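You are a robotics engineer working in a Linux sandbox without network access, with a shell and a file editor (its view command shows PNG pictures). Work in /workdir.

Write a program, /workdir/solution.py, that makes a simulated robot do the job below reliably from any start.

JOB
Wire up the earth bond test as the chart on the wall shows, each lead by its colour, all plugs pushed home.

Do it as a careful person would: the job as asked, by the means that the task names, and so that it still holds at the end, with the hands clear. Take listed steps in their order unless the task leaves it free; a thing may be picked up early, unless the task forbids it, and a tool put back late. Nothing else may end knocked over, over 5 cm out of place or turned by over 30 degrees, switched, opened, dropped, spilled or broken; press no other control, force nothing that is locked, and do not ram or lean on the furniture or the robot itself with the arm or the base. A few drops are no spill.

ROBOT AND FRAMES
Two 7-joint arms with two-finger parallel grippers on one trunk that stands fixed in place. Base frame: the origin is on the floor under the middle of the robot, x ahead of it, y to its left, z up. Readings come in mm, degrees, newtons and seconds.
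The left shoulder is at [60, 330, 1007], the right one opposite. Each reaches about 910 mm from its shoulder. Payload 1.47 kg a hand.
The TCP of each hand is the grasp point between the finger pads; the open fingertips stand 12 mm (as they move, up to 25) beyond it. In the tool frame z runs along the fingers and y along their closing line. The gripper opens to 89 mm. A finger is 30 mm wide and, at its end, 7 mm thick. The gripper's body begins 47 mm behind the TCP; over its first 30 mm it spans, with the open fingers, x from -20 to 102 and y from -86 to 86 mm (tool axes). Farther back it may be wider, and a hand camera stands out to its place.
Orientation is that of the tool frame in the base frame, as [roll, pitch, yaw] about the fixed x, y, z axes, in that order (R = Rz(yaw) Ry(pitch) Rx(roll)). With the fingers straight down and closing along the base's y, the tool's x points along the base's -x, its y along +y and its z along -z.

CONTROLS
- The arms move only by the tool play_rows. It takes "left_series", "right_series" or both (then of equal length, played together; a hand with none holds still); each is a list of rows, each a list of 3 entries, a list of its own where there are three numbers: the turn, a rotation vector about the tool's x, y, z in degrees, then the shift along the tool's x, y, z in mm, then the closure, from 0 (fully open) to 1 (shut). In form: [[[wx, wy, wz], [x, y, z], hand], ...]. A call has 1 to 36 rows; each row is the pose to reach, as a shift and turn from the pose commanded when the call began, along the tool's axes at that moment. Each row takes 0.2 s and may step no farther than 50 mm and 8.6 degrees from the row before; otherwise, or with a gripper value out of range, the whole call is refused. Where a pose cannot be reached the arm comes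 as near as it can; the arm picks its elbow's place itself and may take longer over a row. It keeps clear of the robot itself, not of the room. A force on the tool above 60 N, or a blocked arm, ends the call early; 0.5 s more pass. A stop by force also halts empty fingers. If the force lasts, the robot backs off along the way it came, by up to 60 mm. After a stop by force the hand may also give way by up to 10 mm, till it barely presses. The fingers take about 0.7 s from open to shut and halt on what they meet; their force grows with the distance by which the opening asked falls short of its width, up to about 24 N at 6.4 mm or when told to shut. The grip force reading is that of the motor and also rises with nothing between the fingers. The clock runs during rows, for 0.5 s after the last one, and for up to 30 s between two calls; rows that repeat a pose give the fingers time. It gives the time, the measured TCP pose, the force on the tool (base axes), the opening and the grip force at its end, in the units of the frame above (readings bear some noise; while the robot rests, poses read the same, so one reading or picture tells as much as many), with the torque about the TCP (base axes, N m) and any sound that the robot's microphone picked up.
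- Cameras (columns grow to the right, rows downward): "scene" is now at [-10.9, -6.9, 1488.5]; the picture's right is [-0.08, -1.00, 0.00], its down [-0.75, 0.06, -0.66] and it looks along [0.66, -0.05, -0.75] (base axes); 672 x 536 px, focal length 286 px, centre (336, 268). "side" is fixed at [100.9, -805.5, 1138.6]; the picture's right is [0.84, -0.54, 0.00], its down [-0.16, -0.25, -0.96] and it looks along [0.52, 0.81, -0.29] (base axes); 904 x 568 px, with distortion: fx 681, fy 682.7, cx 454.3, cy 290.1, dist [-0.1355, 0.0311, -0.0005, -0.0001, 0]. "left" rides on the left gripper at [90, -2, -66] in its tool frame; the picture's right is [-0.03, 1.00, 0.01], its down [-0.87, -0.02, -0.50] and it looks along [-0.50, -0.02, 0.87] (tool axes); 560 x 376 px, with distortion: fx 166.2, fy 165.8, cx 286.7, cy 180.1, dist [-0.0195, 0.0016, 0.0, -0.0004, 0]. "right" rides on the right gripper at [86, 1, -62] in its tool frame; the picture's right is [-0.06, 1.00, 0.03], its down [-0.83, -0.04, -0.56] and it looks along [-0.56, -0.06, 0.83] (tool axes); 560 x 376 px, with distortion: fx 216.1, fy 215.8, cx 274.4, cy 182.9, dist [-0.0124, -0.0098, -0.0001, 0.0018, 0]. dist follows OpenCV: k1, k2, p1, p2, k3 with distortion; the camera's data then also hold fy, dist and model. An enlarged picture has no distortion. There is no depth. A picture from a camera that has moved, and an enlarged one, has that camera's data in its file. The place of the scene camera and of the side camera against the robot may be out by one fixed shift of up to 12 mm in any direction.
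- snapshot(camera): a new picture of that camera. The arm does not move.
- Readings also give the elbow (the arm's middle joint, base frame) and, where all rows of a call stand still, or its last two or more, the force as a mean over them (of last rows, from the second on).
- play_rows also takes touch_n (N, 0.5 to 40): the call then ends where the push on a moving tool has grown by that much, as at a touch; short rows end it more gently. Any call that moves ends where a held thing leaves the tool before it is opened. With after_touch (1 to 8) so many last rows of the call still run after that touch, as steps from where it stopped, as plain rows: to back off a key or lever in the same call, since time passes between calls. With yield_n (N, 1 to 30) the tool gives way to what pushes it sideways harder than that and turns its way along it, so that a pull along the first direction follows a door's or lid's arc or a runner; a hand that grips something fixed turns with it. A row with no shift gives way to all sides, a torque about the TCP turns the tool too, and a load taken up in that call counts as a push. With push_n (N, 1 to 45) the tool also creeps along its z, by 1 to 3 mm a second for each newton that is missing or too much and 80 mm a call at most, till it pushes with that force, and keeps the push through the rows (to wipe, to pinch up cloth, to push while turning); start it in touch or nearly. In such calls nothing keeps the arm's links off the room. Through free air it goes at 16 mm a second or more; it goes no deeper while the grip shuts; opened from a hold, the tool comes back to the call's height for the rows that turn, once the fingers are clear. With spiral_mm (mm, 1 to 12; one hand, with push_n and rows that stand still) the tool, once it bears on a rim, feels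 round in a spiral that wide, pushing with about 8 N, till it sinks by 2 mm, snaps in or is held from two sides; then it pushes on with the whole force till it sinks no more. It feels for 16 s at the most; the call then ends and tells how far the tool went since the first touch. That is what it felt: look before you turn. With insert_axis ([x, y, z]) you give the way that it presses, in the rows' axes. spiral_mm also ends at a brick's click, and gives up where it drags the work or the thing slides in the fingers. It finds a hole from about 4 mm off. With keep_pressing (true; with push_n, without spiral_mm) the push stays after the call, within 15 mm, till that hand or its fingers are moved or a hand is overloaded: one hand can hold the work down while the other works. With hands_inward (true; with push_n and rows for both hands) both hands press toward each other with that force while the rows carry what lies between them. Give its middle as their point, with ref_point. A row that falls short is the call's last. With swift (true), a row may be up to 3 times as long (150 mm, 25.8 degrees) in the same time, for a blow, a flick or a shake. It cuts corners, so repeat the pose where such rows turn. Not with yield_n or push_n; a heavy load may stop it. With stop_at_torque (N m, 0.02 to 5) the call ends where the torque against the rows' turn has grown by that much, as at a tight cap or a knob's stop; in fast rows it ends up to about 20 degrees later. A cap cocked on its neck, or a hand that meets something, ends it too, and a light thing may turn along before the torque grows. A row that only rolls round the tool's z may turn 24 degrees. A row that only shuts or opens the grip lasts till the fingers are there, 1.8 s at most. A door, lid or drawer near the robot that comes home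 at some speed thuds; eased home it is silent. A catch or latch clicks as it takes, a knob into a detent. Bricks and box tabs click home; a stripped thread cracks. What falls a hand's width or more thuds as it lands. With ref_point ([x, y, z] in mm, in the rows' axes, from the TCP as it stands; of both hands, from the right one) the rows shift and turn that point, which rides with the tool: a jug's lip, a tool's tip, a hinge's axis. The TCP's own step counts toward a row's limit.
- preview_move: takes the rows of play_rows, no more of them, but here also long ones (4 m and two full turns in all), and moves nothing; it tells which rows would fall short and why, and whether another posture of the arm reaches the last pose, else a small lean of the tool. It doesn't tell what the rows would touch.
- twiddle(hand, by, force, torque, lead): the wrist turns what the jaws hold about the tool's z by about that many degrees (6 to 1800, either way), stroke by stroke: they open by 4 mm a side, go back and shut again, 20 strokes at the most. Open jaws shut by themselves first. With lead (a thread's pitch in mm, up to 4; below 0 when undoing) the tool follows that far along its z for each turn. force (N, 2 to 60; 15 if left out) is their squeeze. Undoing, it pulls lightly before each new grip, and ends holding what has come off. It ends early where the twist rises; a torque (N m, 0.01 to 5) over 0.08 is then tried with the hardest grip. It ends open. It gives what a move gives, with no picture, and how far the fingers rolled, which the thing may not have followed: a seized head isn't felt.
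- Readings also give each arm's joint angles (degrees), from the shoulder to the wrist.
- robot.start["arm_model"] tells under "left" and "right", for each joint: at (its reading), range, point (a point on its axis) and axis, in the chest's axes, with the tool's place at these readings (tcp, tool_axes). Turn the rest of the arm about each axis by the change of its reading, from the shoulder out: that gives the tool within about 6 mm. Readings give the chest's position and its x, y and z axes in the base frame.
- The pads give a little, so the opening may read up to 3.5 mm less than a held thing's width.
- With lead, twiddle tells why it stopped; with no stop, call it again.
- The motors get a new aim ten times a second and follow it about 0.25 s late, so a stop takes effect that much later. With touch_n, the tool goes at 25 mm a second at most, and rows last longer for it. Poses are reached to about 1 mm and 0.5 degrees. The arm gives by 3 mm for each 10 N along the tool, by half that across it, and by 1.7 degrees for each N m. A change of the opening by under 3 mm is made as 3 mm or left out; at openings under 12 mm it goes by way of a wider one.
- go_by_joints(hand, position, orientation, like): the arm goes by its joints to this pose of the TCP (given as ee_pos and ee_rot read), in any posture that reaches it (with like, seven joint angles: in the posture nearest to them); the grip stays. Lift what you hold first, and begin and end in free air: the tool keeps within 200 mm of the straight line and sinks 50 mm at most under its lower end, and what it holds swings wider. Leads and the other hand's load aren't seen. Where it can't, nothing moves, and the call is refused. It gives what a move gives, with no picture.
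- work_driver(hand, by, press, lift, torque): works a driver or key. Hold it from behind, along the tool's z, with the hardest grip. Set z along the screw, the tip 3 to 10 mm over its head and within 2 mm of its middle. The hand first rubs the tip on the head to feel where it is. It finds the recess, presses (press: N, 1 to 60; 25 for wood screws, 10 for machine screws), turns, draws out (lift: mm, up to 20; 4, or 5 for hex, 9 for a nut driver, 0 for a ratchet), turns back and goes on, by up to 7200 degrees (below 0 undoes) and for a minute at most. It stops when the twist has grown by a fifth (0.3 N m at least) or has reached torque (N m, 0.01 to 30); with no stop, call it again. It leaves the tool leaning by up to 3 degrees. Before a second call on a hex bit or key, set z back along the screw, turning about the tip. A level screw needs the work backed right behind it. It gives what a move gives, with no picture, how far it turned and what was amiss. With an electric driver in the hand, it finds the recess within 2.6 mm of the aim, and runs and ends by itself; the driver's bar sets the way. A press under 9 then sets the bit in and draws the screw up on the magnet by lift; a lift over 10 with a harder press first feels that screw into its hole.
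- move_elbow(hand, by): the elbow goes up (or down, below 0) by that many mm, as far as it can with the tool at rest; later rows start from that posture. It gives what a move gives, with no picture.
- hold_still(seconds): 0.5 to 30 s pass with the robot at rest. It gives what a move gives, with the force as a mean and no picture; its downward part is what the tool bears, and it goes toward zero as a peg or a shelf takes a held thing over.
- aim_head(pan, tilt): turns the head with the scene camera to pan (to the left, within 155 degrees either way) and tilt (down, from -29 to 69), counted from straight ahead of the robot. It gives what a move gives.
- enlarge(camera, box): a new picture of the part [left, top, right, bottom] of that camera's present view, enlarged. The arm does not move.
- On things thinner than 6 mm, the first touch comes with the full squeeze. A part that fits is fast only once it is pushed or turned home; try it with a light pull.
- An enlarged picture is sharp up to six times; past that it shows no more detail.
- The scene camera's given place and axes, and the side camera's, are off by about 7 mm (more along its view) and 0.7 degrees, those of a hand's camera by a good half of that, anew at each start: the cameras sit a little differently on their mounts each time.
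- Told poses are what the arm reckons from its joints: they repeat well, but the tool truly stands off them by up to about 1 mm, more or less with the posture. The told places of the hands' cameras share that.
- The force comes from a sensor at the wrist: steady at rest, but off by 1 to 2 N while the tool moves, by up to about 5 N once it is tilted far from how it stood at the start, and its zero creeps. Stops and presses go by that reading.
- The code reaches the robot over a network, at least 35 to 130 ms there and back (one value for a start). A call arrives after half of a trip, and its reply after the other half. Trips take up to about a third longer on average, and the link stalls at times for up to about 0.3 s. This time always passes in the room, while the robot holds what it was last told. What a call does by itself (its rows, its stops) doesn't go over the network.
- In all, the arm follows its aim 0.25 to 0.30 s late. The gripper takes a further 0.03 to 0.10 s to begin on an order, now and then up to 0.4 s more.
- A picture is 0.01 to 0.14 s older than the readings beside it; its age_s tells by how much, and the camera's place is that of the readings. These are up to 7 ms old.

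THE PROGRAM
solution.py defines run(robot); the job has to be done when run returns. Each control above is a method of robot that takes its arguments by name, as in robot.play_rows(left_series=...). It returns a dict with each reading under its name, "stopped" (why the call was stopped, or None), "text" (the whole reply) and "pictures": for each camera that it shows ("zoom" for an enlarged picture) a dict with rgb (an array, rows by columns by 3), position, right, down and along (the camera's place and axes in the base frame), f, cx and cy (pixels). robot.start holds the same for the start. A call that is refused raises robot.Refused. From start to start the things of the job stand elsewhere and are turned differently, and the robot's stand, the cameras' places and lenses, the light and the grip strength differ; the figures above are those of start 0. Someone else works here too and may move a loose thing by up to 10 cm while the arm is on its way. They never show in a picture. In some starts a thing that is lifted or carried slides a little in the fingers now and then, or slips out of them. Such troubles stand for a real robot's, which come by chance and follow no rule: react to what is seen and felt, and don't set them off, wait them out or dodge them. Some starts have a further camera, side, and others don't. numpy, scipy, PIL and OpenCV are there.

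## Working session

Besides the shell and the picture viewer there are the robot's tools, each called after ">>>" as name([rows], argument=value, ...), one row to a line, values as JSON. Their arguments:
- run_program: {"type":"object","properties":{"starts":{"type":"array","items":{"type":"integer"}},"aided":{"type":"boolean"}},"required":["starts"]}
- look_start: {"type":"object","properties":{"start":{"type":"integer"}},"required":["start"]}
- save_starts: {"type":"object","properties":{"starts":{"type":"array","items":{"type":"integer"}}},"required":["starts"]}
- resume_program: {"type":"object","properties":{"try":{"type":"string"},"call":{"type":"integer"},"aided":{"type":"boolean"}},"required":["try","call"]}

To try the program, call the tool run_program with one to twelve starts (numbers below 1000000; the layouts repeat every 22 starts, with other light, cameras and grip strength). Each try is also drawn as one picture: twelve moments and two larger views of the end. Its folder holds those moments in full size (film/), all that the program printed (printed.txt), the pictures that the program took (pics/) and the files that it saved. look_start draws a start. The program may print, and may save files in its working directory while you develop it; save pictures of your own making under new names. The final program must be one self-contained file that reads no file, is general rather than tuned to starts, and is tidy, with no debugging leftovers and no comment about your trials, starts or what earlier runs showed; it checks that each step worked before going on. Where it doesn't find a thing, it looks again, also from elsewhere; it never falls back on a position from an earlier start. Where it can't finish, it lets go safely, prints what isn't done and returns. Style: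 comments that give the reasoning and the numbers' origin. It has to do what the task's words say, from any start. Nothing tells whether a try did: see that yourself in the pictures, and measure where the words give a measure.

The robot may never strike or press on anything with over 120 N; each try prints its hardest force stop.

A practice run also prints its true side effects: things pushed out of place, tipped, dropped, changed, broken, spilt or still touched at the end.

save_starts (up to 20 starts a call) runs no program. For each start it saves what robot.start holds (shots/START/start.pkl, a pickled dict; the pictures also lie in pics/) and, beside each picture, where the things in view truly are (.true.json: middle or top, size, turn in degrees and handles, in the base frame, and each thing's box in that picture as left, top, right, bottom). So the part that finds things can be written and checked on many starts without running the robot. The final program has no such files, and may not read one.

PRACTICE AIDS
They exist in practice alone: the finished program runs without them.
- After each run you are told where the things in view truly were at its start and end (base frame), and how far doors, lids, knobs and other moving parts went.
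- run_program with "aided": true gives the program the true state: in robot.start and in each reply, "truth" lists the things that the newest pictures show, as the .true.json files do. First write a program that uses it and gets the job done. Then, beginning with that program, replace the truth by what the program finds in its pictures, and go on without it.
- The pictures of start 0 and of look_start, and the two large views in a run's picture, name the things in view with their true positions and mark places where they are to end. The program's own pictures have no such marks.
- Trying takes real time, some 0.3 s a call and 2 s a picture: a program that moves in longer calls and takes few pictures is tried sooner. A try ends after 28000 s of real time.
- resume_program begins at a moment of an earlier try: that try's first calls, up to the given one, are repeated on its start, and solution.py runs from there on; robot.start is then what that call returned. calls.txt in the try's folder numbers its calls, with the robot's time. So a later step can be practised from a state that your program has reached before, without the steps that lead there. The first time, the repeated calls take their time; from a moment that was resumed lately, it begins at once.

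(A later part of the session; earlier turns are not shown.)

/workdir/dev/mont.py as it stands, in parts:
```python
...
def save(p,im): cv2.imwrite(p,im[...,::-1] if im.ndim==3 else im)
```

>>> run_program(starts=[1012,1013,1014,1015,1016,1017,1018,1019,1020,1021,1022], aided=false)

```text
start 1012: the program ran to its end; ended at 800 s after 439 calls; force stops 0; side effects: none; picture: runs/024_start1012/film.png
truly, at the start (base frame, mm): green lead middle [529.0, 266.0, 745.0]; green plug middle [632.0, 310.0, 749.0], turned -87.0 degrees; green plug middle [635.0, 246.0, 749.0], turned -76.0 degrees; red lead middle [476.0, 23.0, 747.0]; red plug middle [565.0, 112.0, 749.0], turned -56.0 degrees; red plug middle [565.0, 26.0, 749.0], turned -76.0 degrees; black lead middle [463.0, -78.0, 746.0]; black plug middle [523.0, -86.0, 749.0], turned -132.0 degrees; black plug middle [576.0, -157.0, 749.0], turned -116.0 degrees; yellow lead middle [470.0, -253.0, 745.0]; yellow plug middle [599.0, -282.0, 749.0], turned -116.0 degrees; yellow plug middle [525.0, -326.0, 749.0], turned -107.0 degrees; blue lead middle [550.0, -407.0, 745.0]; blue plug middle [683.0, -395.0, 749.0], turned -96.0 degrees; blue plug middle [625.0, -451.0, 749.0], turned -94.0 degrees
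truly, at the end (base frame, mm): green lead middle [579.0, 81.0, 761.0]; green plug middle [682.0, 163.0, 786.0], turned -90.0 degrees; green plug middle [681.0, -2.0, 786.0], turned -91.0 degrees; red lead middle [586.0, 34.0, 759.0]; red plug middle [682.0, 123.0, 786.0], turned -90.0 degrees; red plug middle [681.0, -82.0, 786.0], turned -90.0 degrees; black lead middle [582.0, -28.0, 762.0]; black plug middle [681.0, 83.0, 786.0], turned -90.0 degrees; black plug middle [680.0, -122.0, 786.0], turned -90.0 degrees; yellow lead middle [584.0, -142.0, 760.0]; yellow plug middle [681.0, -42.0, 786.0], turned -90.0 degrees; yellow plug middle [680.0, -247.0, 786.0], turned -91.0 degrees; blue lead middle [577.0, -224.0, 762.0]; blue plug middle [680.0, -162.0, 786.0], turned -90.0 degrees; blue plug middle [679.0, -287.0, 786.0], turned -90.0 degrees; round brush middle [441.0, -676.0, 793.0], turned -44.0 degrees
All five leads are plugged in as the chart shows.

start 1013: the program ran to its end; ended at 799 s after 430 calls; force stops 0; side effects: none; picture: runs/024_start1013/film.png
truly, at the start (base frame, mm): green lead middle [446.0, 297.0, 734.0]; green plug middle [487.0, 259.0, 738.0], turned -160.0 degrees; green plug middle [551.0, 227.0, 738.0], turned -99.0 degrees; red lead middle [518.0, 33.0, 735.0]; red plug middle [611.0, 66.0, 738.0], turned -80.0 degrees; red plug middle [628.0, 40.0, 738.0], turned -75.0 degrees; black lead middle [568.0, -37.0, 736.0]; black plug middle [632.0, -50.0, 738.0], turned -137.0 degrees; black plug middle [682.0, -117.0, 738.0], turned -128.0 degrees; yellow lead middle [512.0, -135.0, 735.0]; yellow plug middle [626.0, -145.0, 738.0], turned -73.0 degrees; yellow plug middle [578.0, -199.0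, 738.0], turned -131.0 degrees; blue lead middle [657.0, -445.0, 734.0]; blue plug middle [703.0, -335.0, 738.0], turned -27.0 degrees; blue plug middle [747.0, -393.0, 738.0], turned -31.0 degrees
truly, at the end (base frame, mm): green lead middle [557.0, 133.0, 751.0]; green plug middle [649.0, 228.0, 775.0], turned -84.0 degrees; green plug middle [666.0, 64.0, 775.0], turned -84.0 degrees; red lead middle [588.0, 109.0, 756.0]; red plug middle [653.0, 189.0, 775.0], turned -84.0 degrees; red plug middle [674.0, -15.0, 775.0], turned -85.0 degrees; black lead middle [608.0, 55.0, 766.0]; black plug middle [657.0, 148.0, 775.0], turned -83.0 degrees; black plug middle [679.0, -55.0, 775.0], turned 96.0 degrees; yellow lead middle [588.0, -81.0, 749.0]; yellow plug middle [670.0, 24.0, 775.0], turned -83.0 degrees; yellow plug middle [692.0, -179.0, 775.0], turned -84.0 degrees; blue lead middle [588.0, -163.0, 750.0]; blue plug middle [683.0, -95.0, 775.0], turned -84.0 degrees; blue plug middle [697.0, -219.0, 775.0], turned -84.0 degrees; card cover middle [447.0, 695.0, 746.0], turned -100.0 degrees
All five leads are plugged in as the chart shows.

start 1014: the program ran to its end; ended at 688 s after 411 calls; force stops 0; side effects: none; picture: runs/024_start1014/film.png
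truly, at the start (base frame, mm): green lead middle [423.0, 368.0, 745.0]; green plug middle [549.0, 371.0, 748.0], turned -102.0 degrees; green plug middle [490.0, 275.0, 748.0], turned -132.0 degrees; red lead middle [379.0, 125.0, 746.0]; red plug middle [412.0, 211.0, 748.0], turned -14.0 degrees; red plug middle [450.0, 209.0, 748.0], turned -38.0 degrees; black lead middle [419.0, 104.0, 745.0]; black plug middle [484.0, 138.0, 748.0], turned -74.0 degrees; black plug middle [550.0, 125.0, 748.0], turned -79.0 degrees; yellow lead middle [414.0, -123.0, 745.0]; yellow plug middle [499.0, -49.0, 748.0], turned -50.0 degrees; yellow plug middle [515.0, -106.0, 748.0], turned -63.0 degrees; blue lead middle [518.0, -218.0, 745.0]; blue plug middle [607.0, -202.0, 748.0], turned -101.0 degrees; blue plug middle [637.0, -267.0, 748.0], turned -107.0 degrees
truly, at the end (base frame, mm): green lead middle [507.0, 245.0, 761.0]; green plug middle [604.0, 335.0, 785.0], turned -87.0 degrees; green plug middle [613.0, 170.0, 785.0], turned -87.0 degrees; red lead middle [515.0, 186.0, 761.0]; red plug middle [606.0, 295.0, 785.0], turned -86.0 degrees; red plug middle [617.0, 91.0, 785.0], turned -87.0 degrees; black lead middle [517.0, 149.0, 759.0]; black plug middle [608.0, 255.0, 785.0], turned -87.0 degrees; black plug middle [620.0, 51.0, 785.0], turned -87.0 degrees; yellow lead middle [524.0, 25.0, 761.0]; yellow plug middle [615.0, 130.0, 785.0], turned -87.0 degrees; yellow plug middle [627.0, -74.0, 785.0], turned -87.0 degrees; blue lead middle [523.0, -53.0, 761.0]; blue plug middle [622.0, 11.0, 785.0], turned -87.0 degrees; blue plug middle [629.0, -114.0, 785.0], turned -86.0 degrees; round brush middle [409.0, -528.0, 792.0], turned -147.0 degrees
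All five leads are plugged in as the chart shows.

start 1015: the program ran to its end; ended at 903 s after 513 calls; force stops 0; side effects: none; picture: runs/024_start1015/film.png
truly, at the start (base frame, mm): green lead middle [444.0, 283.0, 750.0]; green plug middle [552.0, 358.0, 754.0], turned -71.0 degrees; green plug middle [521.0, 264.0, 754.0], turned -42.0 degrees; red lead middle [497.0, 145.0, 756.0]; red plug middle [525.0, 88.0, 754.0], turned -170.0 degrees; red plug middle [591.0, 65.0, 755.0], turned -132.0 degrees; black lead middle [461.0, -75.0, 750.0]; black plug middle [551.0, -14.0, 754.0], turned -71.0 degrees; black plug middle [569.0, -67.0, 754.0], turned -71.0 degrees; yellow lead middle [378.0, -53.0, 751.0]; yellow plug middle [442.0, -64.0, 754.0], turned -147.0 degrees; yellow plug middle [482.0, -93.0, 754.0], turned -83.0 degrees; blue lead middle [509.0, -276.0, 750.0]; blue plug middle [568.0, -318.0, 754.0], turned -157.0 degrees; blue plug middle [577.0, -393.0, 754.0], turned -151.0 degrees
truly, at the end (base frame, mm): green lead middle [499.0, 146.0, 768.0]; green plug middle [594.0, 228.0, 791.0], turned -87.0 degrees; green plug middle [604.0, 64.0, 791.0], turned -87.0 degrees; red lead middle [522.0, 81.0, 775.0]; red plug middle [596.0, 188.0, 791.0], turned -86.0 degrees; red plug middle [608.0, -16.0, 791.0], turned 93.0 degrees; black lead middle [507.0, 42.0, 766.0]; black plug middle [599.0, 148.0, 791.0], turned -87.0 degrees; black plug middle [610.0, -56.0, 791.0], turned -87.0 degrees; yellow lead middle [515.0, -93.0, 767.0]; yellow plug middle [606.0, 24.0, 791.0], turned -87.0 degrees; yellow plug middle [616.0, -181.0, 791.0], turned -87.0 degrees; blue lead middle [514.0, -168.0, 767.0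]; blue plug middle [613.0, -96.0, 791.0], turned -87.0 degrees; blue plug middle [620.0, -221.0, 791.0], turned -87.0 degrees; round brush middle [398.0, -632.0, 797.0], turned -87.0 degrees
Trying again: the fingers shut to 0.0 mm.
Trying again: the lead is caught.
Trying again: the fingers shut to 0.0 mm.
All five leads are plugged in as the chart shows.

start 1016: the program ran to its end; ended at 725 s after 426 calls; force stops 0; side effects: none; picture: runs/024_start1016/film.png
truly, at the start (base frame, mm): green lead middle [357.0, 411.0, 741.0]; green plug middle [439.0, 481.0, 744.0], turned -64.0 degrees; green plug middle [463.0, 431.0, 744.0], turned -64.0 degrees; red lead middle [361.0, 340.0, 743.0]; red plug middle [476.0, 387.0, 745.0], turned -113.0 degrees; red plug middle [456.0, 290.0, 744.0], turned -91.0 degrees; black lead middle [431.0, 214.0, 741.0]; black plug middle [555.0, 246.0, 744.0], turned -82.0 degrees; black plug middle [510.0, 146.0, 744.0], turned -127.0 degrees; yellow lead middle [459.0, -61.0, 741.0]; yellow plug middle [577.0, -22.0, 744.0], turned -86.0 degrees; yellow plug middle [546.0, -82.0, 744.0], turned -78.0 degrees; blue lead middle [465.0, -253.0, 741.0]; blue plug middle [508.0, -139.0, 744.0], turned -26.0 degrees; blue plug middle [592.0, -246.0, 744.0], turned -78.0 degrees
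truly, at the end (base frame, mm): green lead middle [475.0, 277.0, 757.0]; green plug middle [571.0, 366.0, 782.0], turned -88.0 degrees; green plug middle [580.0, 201.0, 781.0], turned -87.0 degrees; red lead middle [482.0, 207.0, 758.0]; red plug middle [573.0, 325.0, 781.0], turned -87.0 degrees; red plug middle [584.0, 121.0, 781.0], turned -87.0 degrees; black lead middle [485.0, 173.0, 756.0]; black plug middle [576.0, 285.0, 781.0], turned -87.0 degrees; black plug middle [587.0, 81.0, 781.0], turned -87.0 degrees; yellow lead middle [491.0, 53.0, 756.0]; yellow plug middle [582.0, 160.0, 781.0], turned -87.0 degrees; yellow plug middle [593.0, -44.0, 781.0], turned -87.0 degrees; blue lead middle [491.0, -27.0, 756.0]; blue plug middle [589.0, 41.0, 781.0], turned -87.0 degrees; blue plug middle [595.0, -84.0, 781.0], turned -87.0 degrees; round brush middle [395.0, -588.0, 788.0], turned -67.0 degrees
All five leads are plugged in as the chart shows.

start 1017: the program ran to its end; ended at 747 s after 448 calls; force stops 0; side effects: none; picture: runs/024_start1017/film.png
truly, at the start (base frame, mm): green lead middle [464.0, 326.0, 752.0]; green plug middle [563.0, 306.0, 756.0], turned -97.0 degrees; green plug middle [550.0, 280.0, 756.0], turned -103.0 degrees; red lead middle [484.0, 160.0, 752.0]; red plug middle [594.0, 146.0, 756.0], turned -132.0 degrees; red plug middle [565.0, 84.0, 756.0], turned -109.0 degrees; black lead middle [361.0, 3.0, 753.0]; black plug middle [475.0, 10.0, 756.0], turned -110.0 degrees; black plug middle [442.0, -13.0, 756.0], turned -76.0 degrees; yellow lead middle [353.0, -94.0, 753.0]; yellow plug middle [438.0, -158.0, 756.0], turned -129.0 degrees; yellow plug middle [402.0, -180.0, 756.0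], turned -128.0 degrees; blue lead middle [343.0, -296.0, 752.0]; blue plug middle [480.0, -265.0, 756.0], turned -101.0 degrees; blue plug middle [412.0, -377.0, 756.0], turned -114.0 degrees
truly, at the end (base frame, mm): green lead middle [504.0, 161.0, 770.0]; green plug middle [610.0, 232.0, 793.0], turned -95.0 degrees; green plug middle [597.0, 68.0, 793.0], turned -95.0 degrees; red lead middle [504.0, 109.0, 766.0]; red plug middle [607.0, 193.0, 792.0], turned -94.0 degrees; red plug middle [591.0, -12.0, 793.0], turned -95.0 degrees; black lead middle [504.0, 74.0, 767.0]; black plug middle [603.0, 153.0, 792.0], turned -94.0 degrees; black plug middle [588.0, -52.0, 792.0], turned -95.0 degrees; yellow lead middle [491.0, -57.0, 770.0]; yellow plug middle [594.0, 28.0, 793.0], turned -94.0 degrees; yellow plug middle [578.0, -176.0, 792.0], turned -95.0 degrees; blue lead middle [477.0, -156.0, 769.0]; blue plug middle [585.0, -92.0, 792.0], turned -94.0 degrees; blue plug middle [575.0, -216.0, 792.0], turned -94.0 degrees; cleaner bottle middle [421.0, -571.0, 803.0], turned -59.0 degrees
All five leads are plugged in as the chart shows.

start 1018: the program ran to its end; ended at 800 s after 415 calls; force stops 0; side effects: none; picture: runs/024_start1018/film.png
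truly, at the start (base frame, mm): green lead middle [401.0, 290.0, 742.0]; green plug middle [490.0, 367.0, 745.0], turned -71.0 degrees; green plug middle [525.0, 253.0, 745.0], turned -79.0 degrees; red lead middle [467.0, 47.0, 742.0]; red plug middle [566.0, 91.0, 745.0], turned -81.0 degrees; red plug middle [574.0, 35.0, 746.0], turned -80.0 degrees; black lead middle [506.0, -39.0, 743.0]; black plug middle [608.0, -3.0, 745.0], turned -86.0 degrees; black plug middle [612.0, -59.0, 745.0], turned -86.0 degrees; yellow lead middle [487.0, -273.0, 742.0]; yellow plug middle [594.0, -201.0, 745.0], turned -65.0 degrees; yellow plug middle [549.0, -265.0, 745.0], turned -46.0 degrees; blue lead middle [465.0, -420.0, 742.0]; blue plug middle [569.0, -363.0, 745.0], turned -75.0 degrees; blue plug middle [536.0, -418.0, 745.0], turned -49.0 degrees
truly, at the end (base frame, mm): green lead middle [557.0, 135.0, 759.0]; green plug middle [656.0, 218.0, 783.0], turned -87.0 degrees; green plug middle [664.0, 53.0, 782.0], turned -87.0 degrees; red lead middle [566.0, 82.0, 758.0]; red plug middle [658.0, 178.0, 782.0], turned -87.0 degrees; red plug middle [668.0, -27.0, 782.0], turned -88.0 degrees; black lead middle [567.0, 42.0, 763.0]; black plug middle [660.0, 138.0, 782.0], turned -87.0 degrees; black plug middle [669.0, -67.0, 782.0], turned -180.0 degrees; yellow lead middle [576.0, -96.0, 765.0]; yellow plug middle [666.0, 13.0, 782.0], turned -87.0 degrees; yellow plug middle [675.0, -192.0, 782.0], turned -88.0 degrees; blue lead middle [579.0, -168.0, 763.0]; blue plug middle [671.0, -107.0, 782.0], turned -87.0 degrees; blue plug middle [677.0, -232.0, 782.0], turned -88.0 degrees; round brush middle [519.0, -721.0, 793.0], turned -32.0 degrees
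Trying again: the lead is caught.
All five leads are plugged in as the chart shows.

start 1019: the program ran to its end; ended at 621 s after 334 calls; force stops 0; side effects: none; picture: runs/024_start1019/film.png
truly, at the start (base frame, mm): green lead middle [396.0, 210.0, 748.0]; green plug middle [487.0, 291.0, 752.0], turned -51.0 degrees; green plug middle [501.0, 165.0, 752.0], turned -80.0 degrees; red lead middle [429.0, -18.0, 748.0]; red plug middle [523.0, 32.0, 752.0], turned -60.0 degrees; red plug middle [513.0, -41.0, 752.0], turned -120.0 degrees; black lead middle [377.0, -135.0, 750.0]; black plug middle [490.0, -104.0, 752.0], turned -97.0 degrees; black plug middle [464.0, -127.0, 752.0], turned -69.0 degrees; yellow lead middle [406.0, -227.0, 750.0]; yellow plug middle [512.0, -205.0, 752.0], turned -93.0 degrees; yellow plug middle [509.0, -261.0, 752.0], turned -93.0 degrees; blue lead middle [387.0, -412.0, 748.0]; blue plug middle [475.0, -382.0, 752.0], turned -96.0 degrees; blue plug middle [510.0, -455.0, 752.0], turned -97.0 degrees
truly, at the end (base frame, mm): green lead middle [522.0, 78.0, 763.0]; green plug middle [623.0, 142.0, 789.0], turned -94.0 degrees; green plug middle [611.0, -22.0, 789.0], turned -94.0 degrees; red lead middle [523.0, 8.0, 760.0]; red plug middle [620.0, 102.0, 789.0], turned -94.0 degrees; red plug middle [606.0, -102.0, 789.0], turned -94.0 degrees; black lead middle [546.0, -41.0, 775.0]; black plug middle [603.0, -142.0, 789.0], turned -95.0 degrees; black plug middle [617.0, 62.0, 789.0], turned -94.0 degrees; yellow lead middle [514.0, -143.0, 767.0]; yellow plug middle [609.0, -62.0, 789.0], turned -94.0 degrees; yellow plug middle [595.0, -267.0, 789.0], turned -94.0 degrees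; blue lead middle [494.0, -236.0, 765.0]; blue plug middle [600.0, -182.0, 789.0], turned -94.0 degrees; blue plug middle [592.0, -307.0, 789.0], turned -94.0 degrees; round brush middle [316.0, -733.0, 795.0], turned -71.0 degrees
All five leads are plugged in as the chart shows.

start 1020: the program ran to its end; ended at 693 s after 378 calls; force stops 0; side effects: none; picture: runs/024_start1020/film.png
truly, at the start (base frame, mm): green lead middle [388.0, 230.0, 738.0]; green plug middle [447.0, 322.0, 740.0], turned -55.0 degrees; green plug middle [494.0, 258.0, 740.0], turned -41.0 degrees; red lead middle [460.0, 164.0, 738.0]; red plug middle [557.0, 209.0, 740.0], turned -91.0 degrees; red plug middle [560.0, 163.0, 740.0], turned -49.0 degrees; black lead middle [423.0, -16.0, 737.0]; black plug middle [498.0, 61.0, 740.0], turned -67.0 degrees; black plug middle [530.0, -6.0, 740.0], turned -56.0 degrees; yellow lead middle [458.0, -174.0, 737.0]; yellow plug middle [547.0, -113.0, 740.0], turned -61.0 degrees; yellow plug middle [554.0, -147.0, 740.0], turned -63.0 degrees; blue lead middle [501.0, -290.0, 737.0]; blue plug middle [605.0, -253.0, 740.0], turned -88.0 degrees; blue plug middle [613.0, -330.0, 740.0], turned -107.0 degrees
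truly, at the end (base frame, mm): green lead middle [522.0, 246.0, 753.0]; green plug middle [620.0, 329.0, 777.0], turned -88.0 degrees; green plug middle [624.0, 164.0, 777.0], turned -89.0 degrees; red lead middle [526.0, 186.0, 752.0]; red plug middle [621.0, 289.0, 777.0], turned -88.0 degrees; red plug middle [626.0, 84.0, 777.0], turned -89.0 degrees; black lead middle [529.0, 145.0, 752.0]; black plug middle [622.0, 249.0, 777.0], turned -88.0 degrees; black plug middle [627.0, 44.0, 777.0], turned -89.0 degrees; yellow lead middle [531.0, 20.0, 753.0]; yellow plug middle [625.0, 124.0, 777.0], turned -88.0 degrees; yellow plug middle [631.0, -81.0, 777.0], turned -89.0 degrees; blue lead middle [526.0, -62.0, 754.0]; blue plug middle [628.0, 4.0, 777.0], turned -88.0 degrees; blue plug middle [632.0, -121.0, 777.0], turned -88.0 degrees; round brush middle [428.0, -522.0, 785.0], turned -49.0 degrees
All five leads are plugged in as the chart shows.

start 1021: the program ran to its end; ended at 687 s after 409 calls; force stops 0; side effects: none; picture: runs/024_start1021/film.png
truly, at the start (base frame, mm): green lead middle [453.0, 519.0, 734.0]; green plug middle [549.0, 537.0, 738.0], turned -137.0 degrees; green plug middle [546.0, 463.0, 738.0], turned -95.0 degrees; red lead middle [517.0, 247.0, 734.0]; red plug middle [576.0, 376.0, 738.0], turned -34.0 degrees; red plug middle [627.0, 242.0, 738.0], turned -53.0 degrees; black lead middle [496.0, 196.0, 736.0]; black plug middle [598.0, 110.0, 738.0], turned -132.0 degrees; black plug middle [510.0, 113.0, 738.0], turned -163.0 degrees; yellow lead middle [534.0, -37.0, 734.0]; yellow plug middle [646.0, -44.0, 738.0], turned -111.0 degrees; yellow plug middle [619.0, -108.0, 738.0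], turned -103.0 degrees; blue lead middle [430.0, -264.0, 731.0]; blue plug middle [505.0, -161.0, 738.0], turned -54.0 degrees; blue plug middle [518.0, -242.0, 738.0], turned -48.0 degrees
truly, at the end (base frame, mm): green lead middle [571.0, 252.0, 752.0]; green plug middle [659.0, 357.0, 775.0], turned -85.0 degrees; green plug middle [674.0, 192.0, 775.0], turned -85.0 degrees; red lead middle [575.0, 208.0, 750.0]; red plug middle [662.0, 317.0, 775.0], turned -84.0 degrees; red plug middle [682.0, 113.0, 775.0], turned -85.0 degrees; black lead middle [580.0, 163.0, 749.0]; black plug middle [666.0, 277.0, 775.0], turned -84.0 degrees; black plug middle [686.0, 73.0, 775.0], turned -85.0 degrees; yellow lead middle [591.0, 46.0, 750.0]; yellow plug middle [678.0, 152.0, 775.0], turned -84.0 degrees; yellow plug middle [698.0, -52.0, 775.0], turned -84.0 degrees; blue lead middle [595.0, -42.0, 751.0]; blue plug middle [689.0, 33.0, 775.0], turned -84.0 degrees; blue plug middle [701.0, -91.0, 775.0], turned -85.0 degrees; round brush middle [499.0, -548.0, 787.0], turned -87.0 degrees
All five leads are plugged in as the chart shows.

start 1022: the program ran to its end; ended at 997 s after 515 calls; force stops 0; side effects: none; picture: runs/024_start1022/film.png
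truly, at the start (base frame, mm): green lead middle [492.0, 507.0, 744.0]; green plug middle [560.0, 578.0, 747.0], turned -67.0 degrees; green plug middle [603.0, 541.0, 747.0], turned -42.0 degrees; red lead middle [536.0, 392.0, 745.0]; red plug middle [640.0, 446.0, 747.0], turned -99.0 degrees; red plug middle [646.0, 327.0, 747.0], turned -104.0 degrees; black lead middle [558.0, 46.0, 744.0]; black plug middle [636.0, 75.0, 747.0], turned -92.0 degrees; black plug middle [676.0, 57.0, 747.0], turned -76.0 degrees; yellow lead middle [447.0, 103.0, 743.0]; yellow plug middle [560.0, 165.0, 747.0], turned -56.0 degrees; yellow plug middle [534.0, 74.0, 747.0], turned -86.0 degrees; blue lead middle [647.0, -220.0, 744.0]; blue plug middle [732.0, -162.0, 747.0], turned -84.0 degrees; blue plug middle [764.0, -223.0, 747.0], turned -69.0 degrees
truly, at the end (base frame, mm): green lead middle [595.0, 310.0, 761.0]; green plug middle [677.0, 419.0, 784.0], turned -83.0 degrees; green plug middle [696.0, 255.0, 784.0], turned -83.0 degrees; red lead middle [597.0, 281.0, 760.0]; red plug middle [682.0, 379.0, 784.0], turned -83.0 degrees; red plug middle [706.0, 175.0, 784.0], turned -83.0 degrees; black lead middle [607.0, 243.0, 764.0]; black plug middle [687.0, 339.0, 784.0], turned -83.0 degrees; black plug middle [710.0, 136.0, 784.0], turned -83.0 degrees; yellow lead middle [619.0, 116.0, 759.0]; yellow plug middle [701.0, 215.0, 784.0], turned -83.0 degrees; yellow plug middle [725.0, 12.0, 784.0], turned -84.0 degrees; blue lead middle [619.0, 27.0, 760.0]; blue plug middle [715.0, 96.0, 784.0], turned -83.0 degrees; blue plug middle [729.0, -28.0, 784.0], turned -83.0 degrees; round brush middle [585.0, -557.0, 795.0], turned -65.0 degrees
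All five leads are plugged in as the chart shows.
```

View /workdir/runs/024_start1018/film.png

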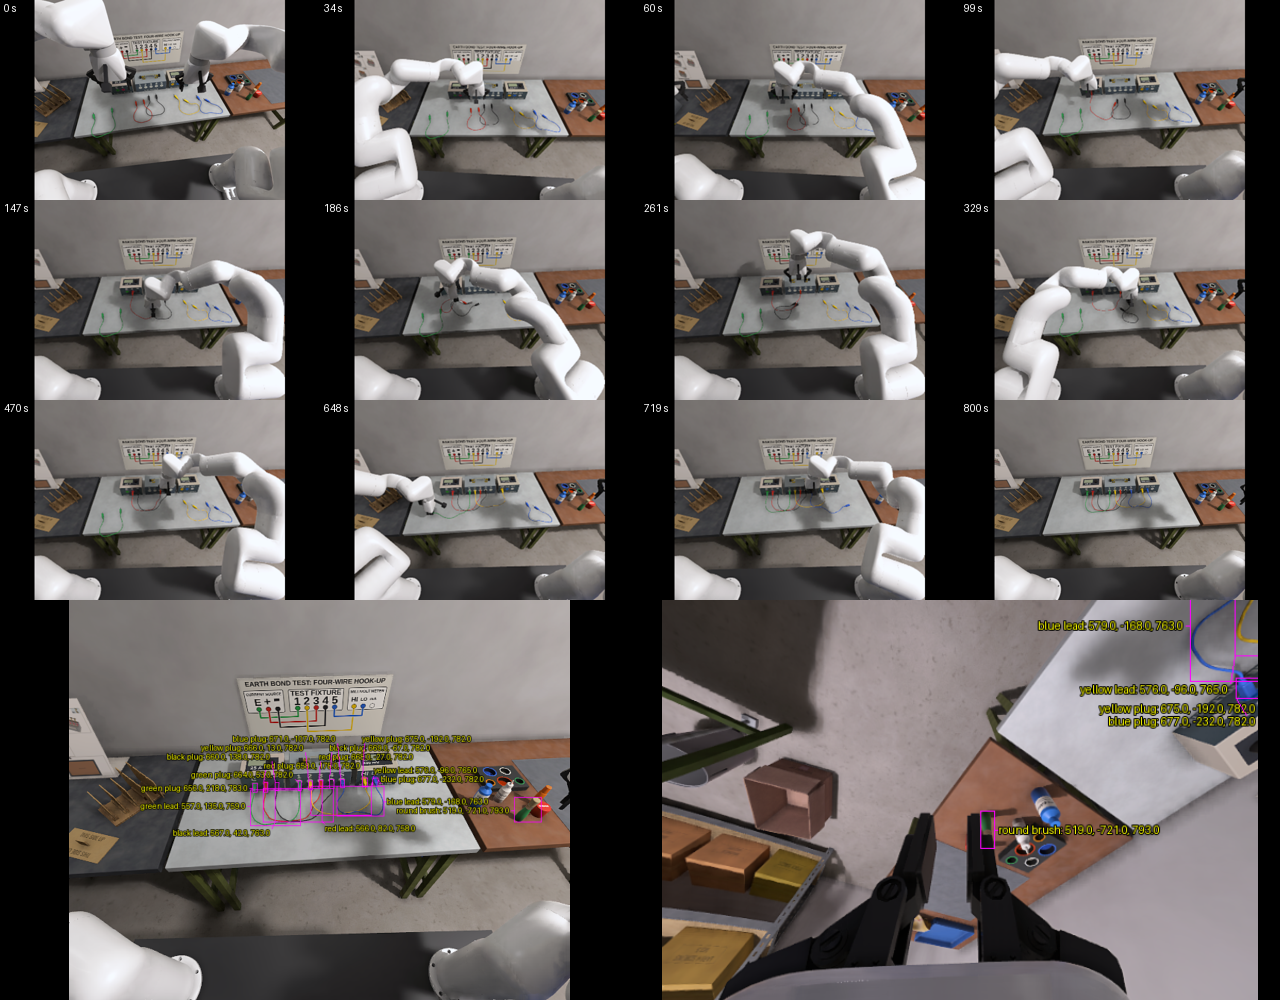

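View /workdir/runs/024_start1015/film.png

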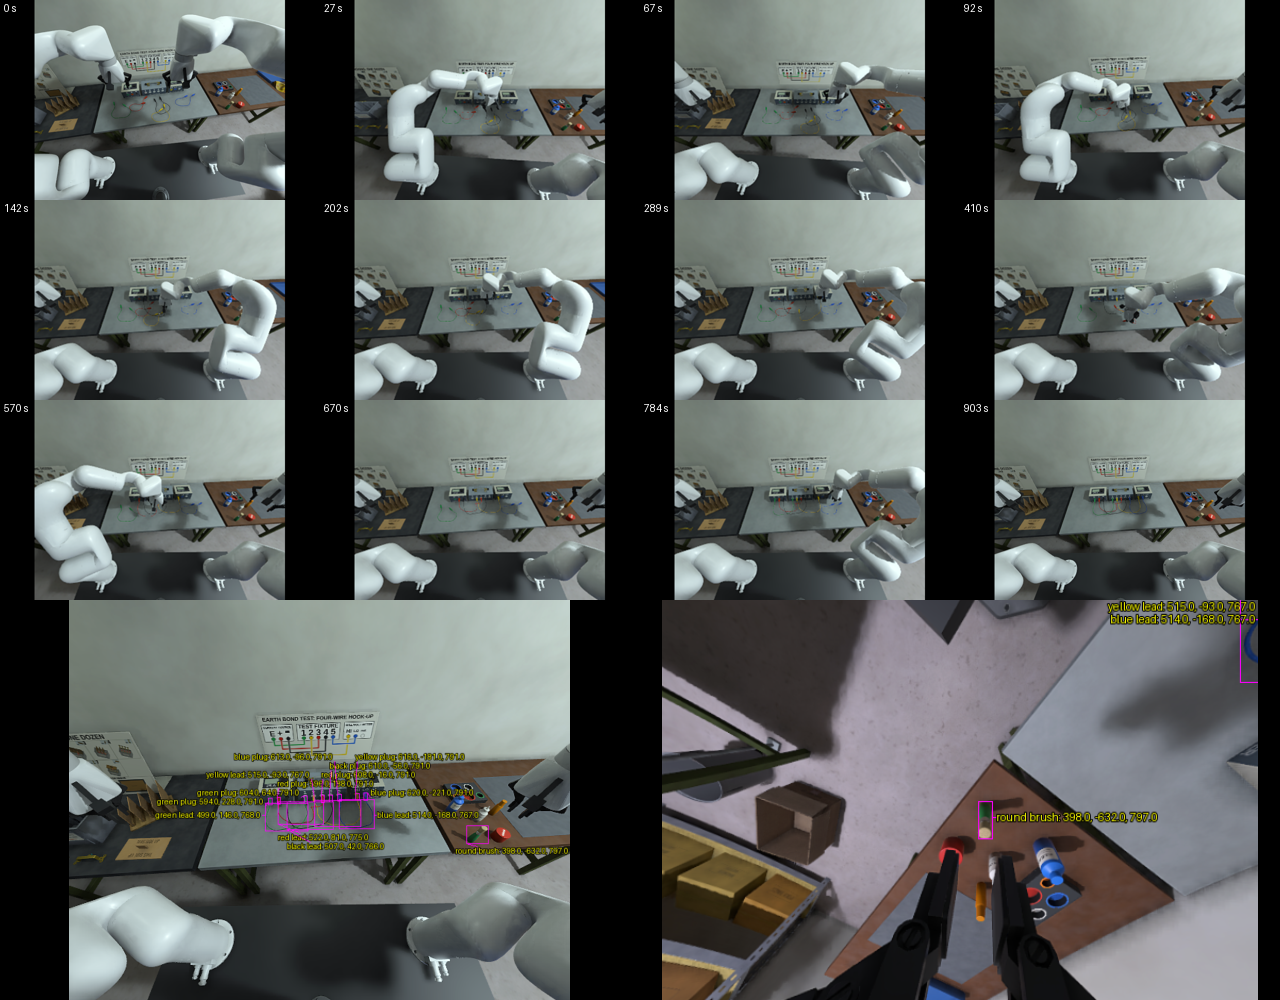

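```bash
cd /workdir && ls runs/024_start1015 runs/024_start1015/film; ls runs/024_start1015/pics | wc -l; head -c 1500 runs/024_start1015/calls.txt; echo; grep -il "thud\|drop" runs/024_*/calls.txt runs/024_*/printed.txt; grep -h -o "heard[^|]*" runs/024_*/calls.txt | sort | uniq -c | sort -rn | head
```

```text
runs/024_start1015:
calls.txt
film
film.png
pics
printed.txt
solution.py

runs/024_start1015/film:
00_0s.png
01_27s.png
02_67s.png
03_92s.png
04_142s.png
05_202s.png
06_289s.png
07_410s.png
08_570s.png
09_670s.png
10_784s.png
11_903s.png
174
1 5.2 s go_by_joints
2 10.1 s go_by_joints
3 11.3 s aim_head
4 11.3 s snapshot
5 13.2 s enlarge
6 14.5 s aim_head
7 14.5 s snapshot
8 14.6 s enlarge
9 17.4 s go_by_joints
10 17.5 s enlarge
11 20.0 s play_rows
12 20.1 s enlarge
13 22.0 s play_rows
14 22.1 s enlarge
15 24.3 s play_rows
16 24.3 s enlarge
17 26.8 s play_rows
18 26.9 s enlarge
19 29.3 s play_rows
20 29.4 s enlarge
21 31.4 s play_rows
22 31.5 s enlarge
23 33.5 s play_rows
24 33.6 s enlarge
25 36.1 s play_rows
26 36.1 s enlarge
27 38.0 s play_rows
28 38.1 s enlarge
29 39.6 s play_rows
30 42.1 s go_by_joints
31 44.4 s go_by_joints
32 44.4 s enlarge
33 47.0 s play_rows
34 47.1 s enlarge
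35 49.2 s play_rows
36 49.3 s enlarge
37 51.5 s play_rows
38 51.5 s enlarge
39 53.9 s play_rows
40 54.0 s enlarge
41 56.5 s play_rows
42 56.5 s enlarge
43 58.6 s play_rows
44 58.6 s enlarge
45 60.5 s play_rows
46 60.6 s enlarge
47 63.3 s play_rows
48 63.3 s enlarge
49 65.3 s play_rows
50 65.4 s enlarge
51 67.1 s play_rows
52 69.5 s go_by_joints
53 70.6 s aim_head
54 70.6 s snapshot
55 70.7 s enlarge
56 70.9 s enlarge
57 71.2 s enlarge
58 71.2 s enlarge
59 78.1 s go_by_joints
60 79.7 s play_rows
61 79.7 s enlarge
62 81.6 s go_by_joints
63 83.0 s play_rows
64 86.0 s play_rows
65 88.0 s play_rows
66 88.8 s play_rows
67 90.0 s play_rows
68 91.5 s play_rows
69 94.7 s play_rows
70 102.4 s play_rows
71 103.2 s play_rows
72 104.9 s play_rows
73 106.1 s play_rows
74 109.2 s play_rows
75 110.4 s play_rows
76 111.6 s play_rows
77 112.4 s play_row
```

```bash
cd /workdir && cat > dev/lastpics.py <<'E'
import sys,glob
from PIL import Image
rows=[]
for r in sys.argv[1:]:
    f=sorted(glob.glob(f'/workdir/runs/{r}/pics/*zoom*.png'))[-3:]
    rows.append([Image.open(x).convert('RGB') for x in f])
w,h=rows[0][0].size
im=Image.new('RGB',(3*w,h*len(rows)))
for j,row in enumerate(rows):
    for i,x in enumerate(row): im.paste(x.resize((w,h)),(i*w,j*h))
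im.save('/workdir/dev/view/last.png'); print(im.size)
E
ls runs/024_start1018/pics | tail -6; python3 dev/lastpics.py 024_start1018 024_start1015
```

```text
454_zoom.json
454_zoom.png
458_zoom.json
458_zoom.png
462_zoom.json
462_zoom.pngTraceback (most recent call last):
  File "/workdir/dev/lastpics.py", line 11, in <module>
    im.save('/workdir/dev/view/last.png'); print(im.size)
    ~~~~~~~^^^^^^^^^^^^^^^^^^^^^^^^^^^^^^
    fp = builtins.open(filename, "w+b")
FileNotFoundError: [Errno 2] No such file or directory: '/workdir/dev/view/last.png'
```

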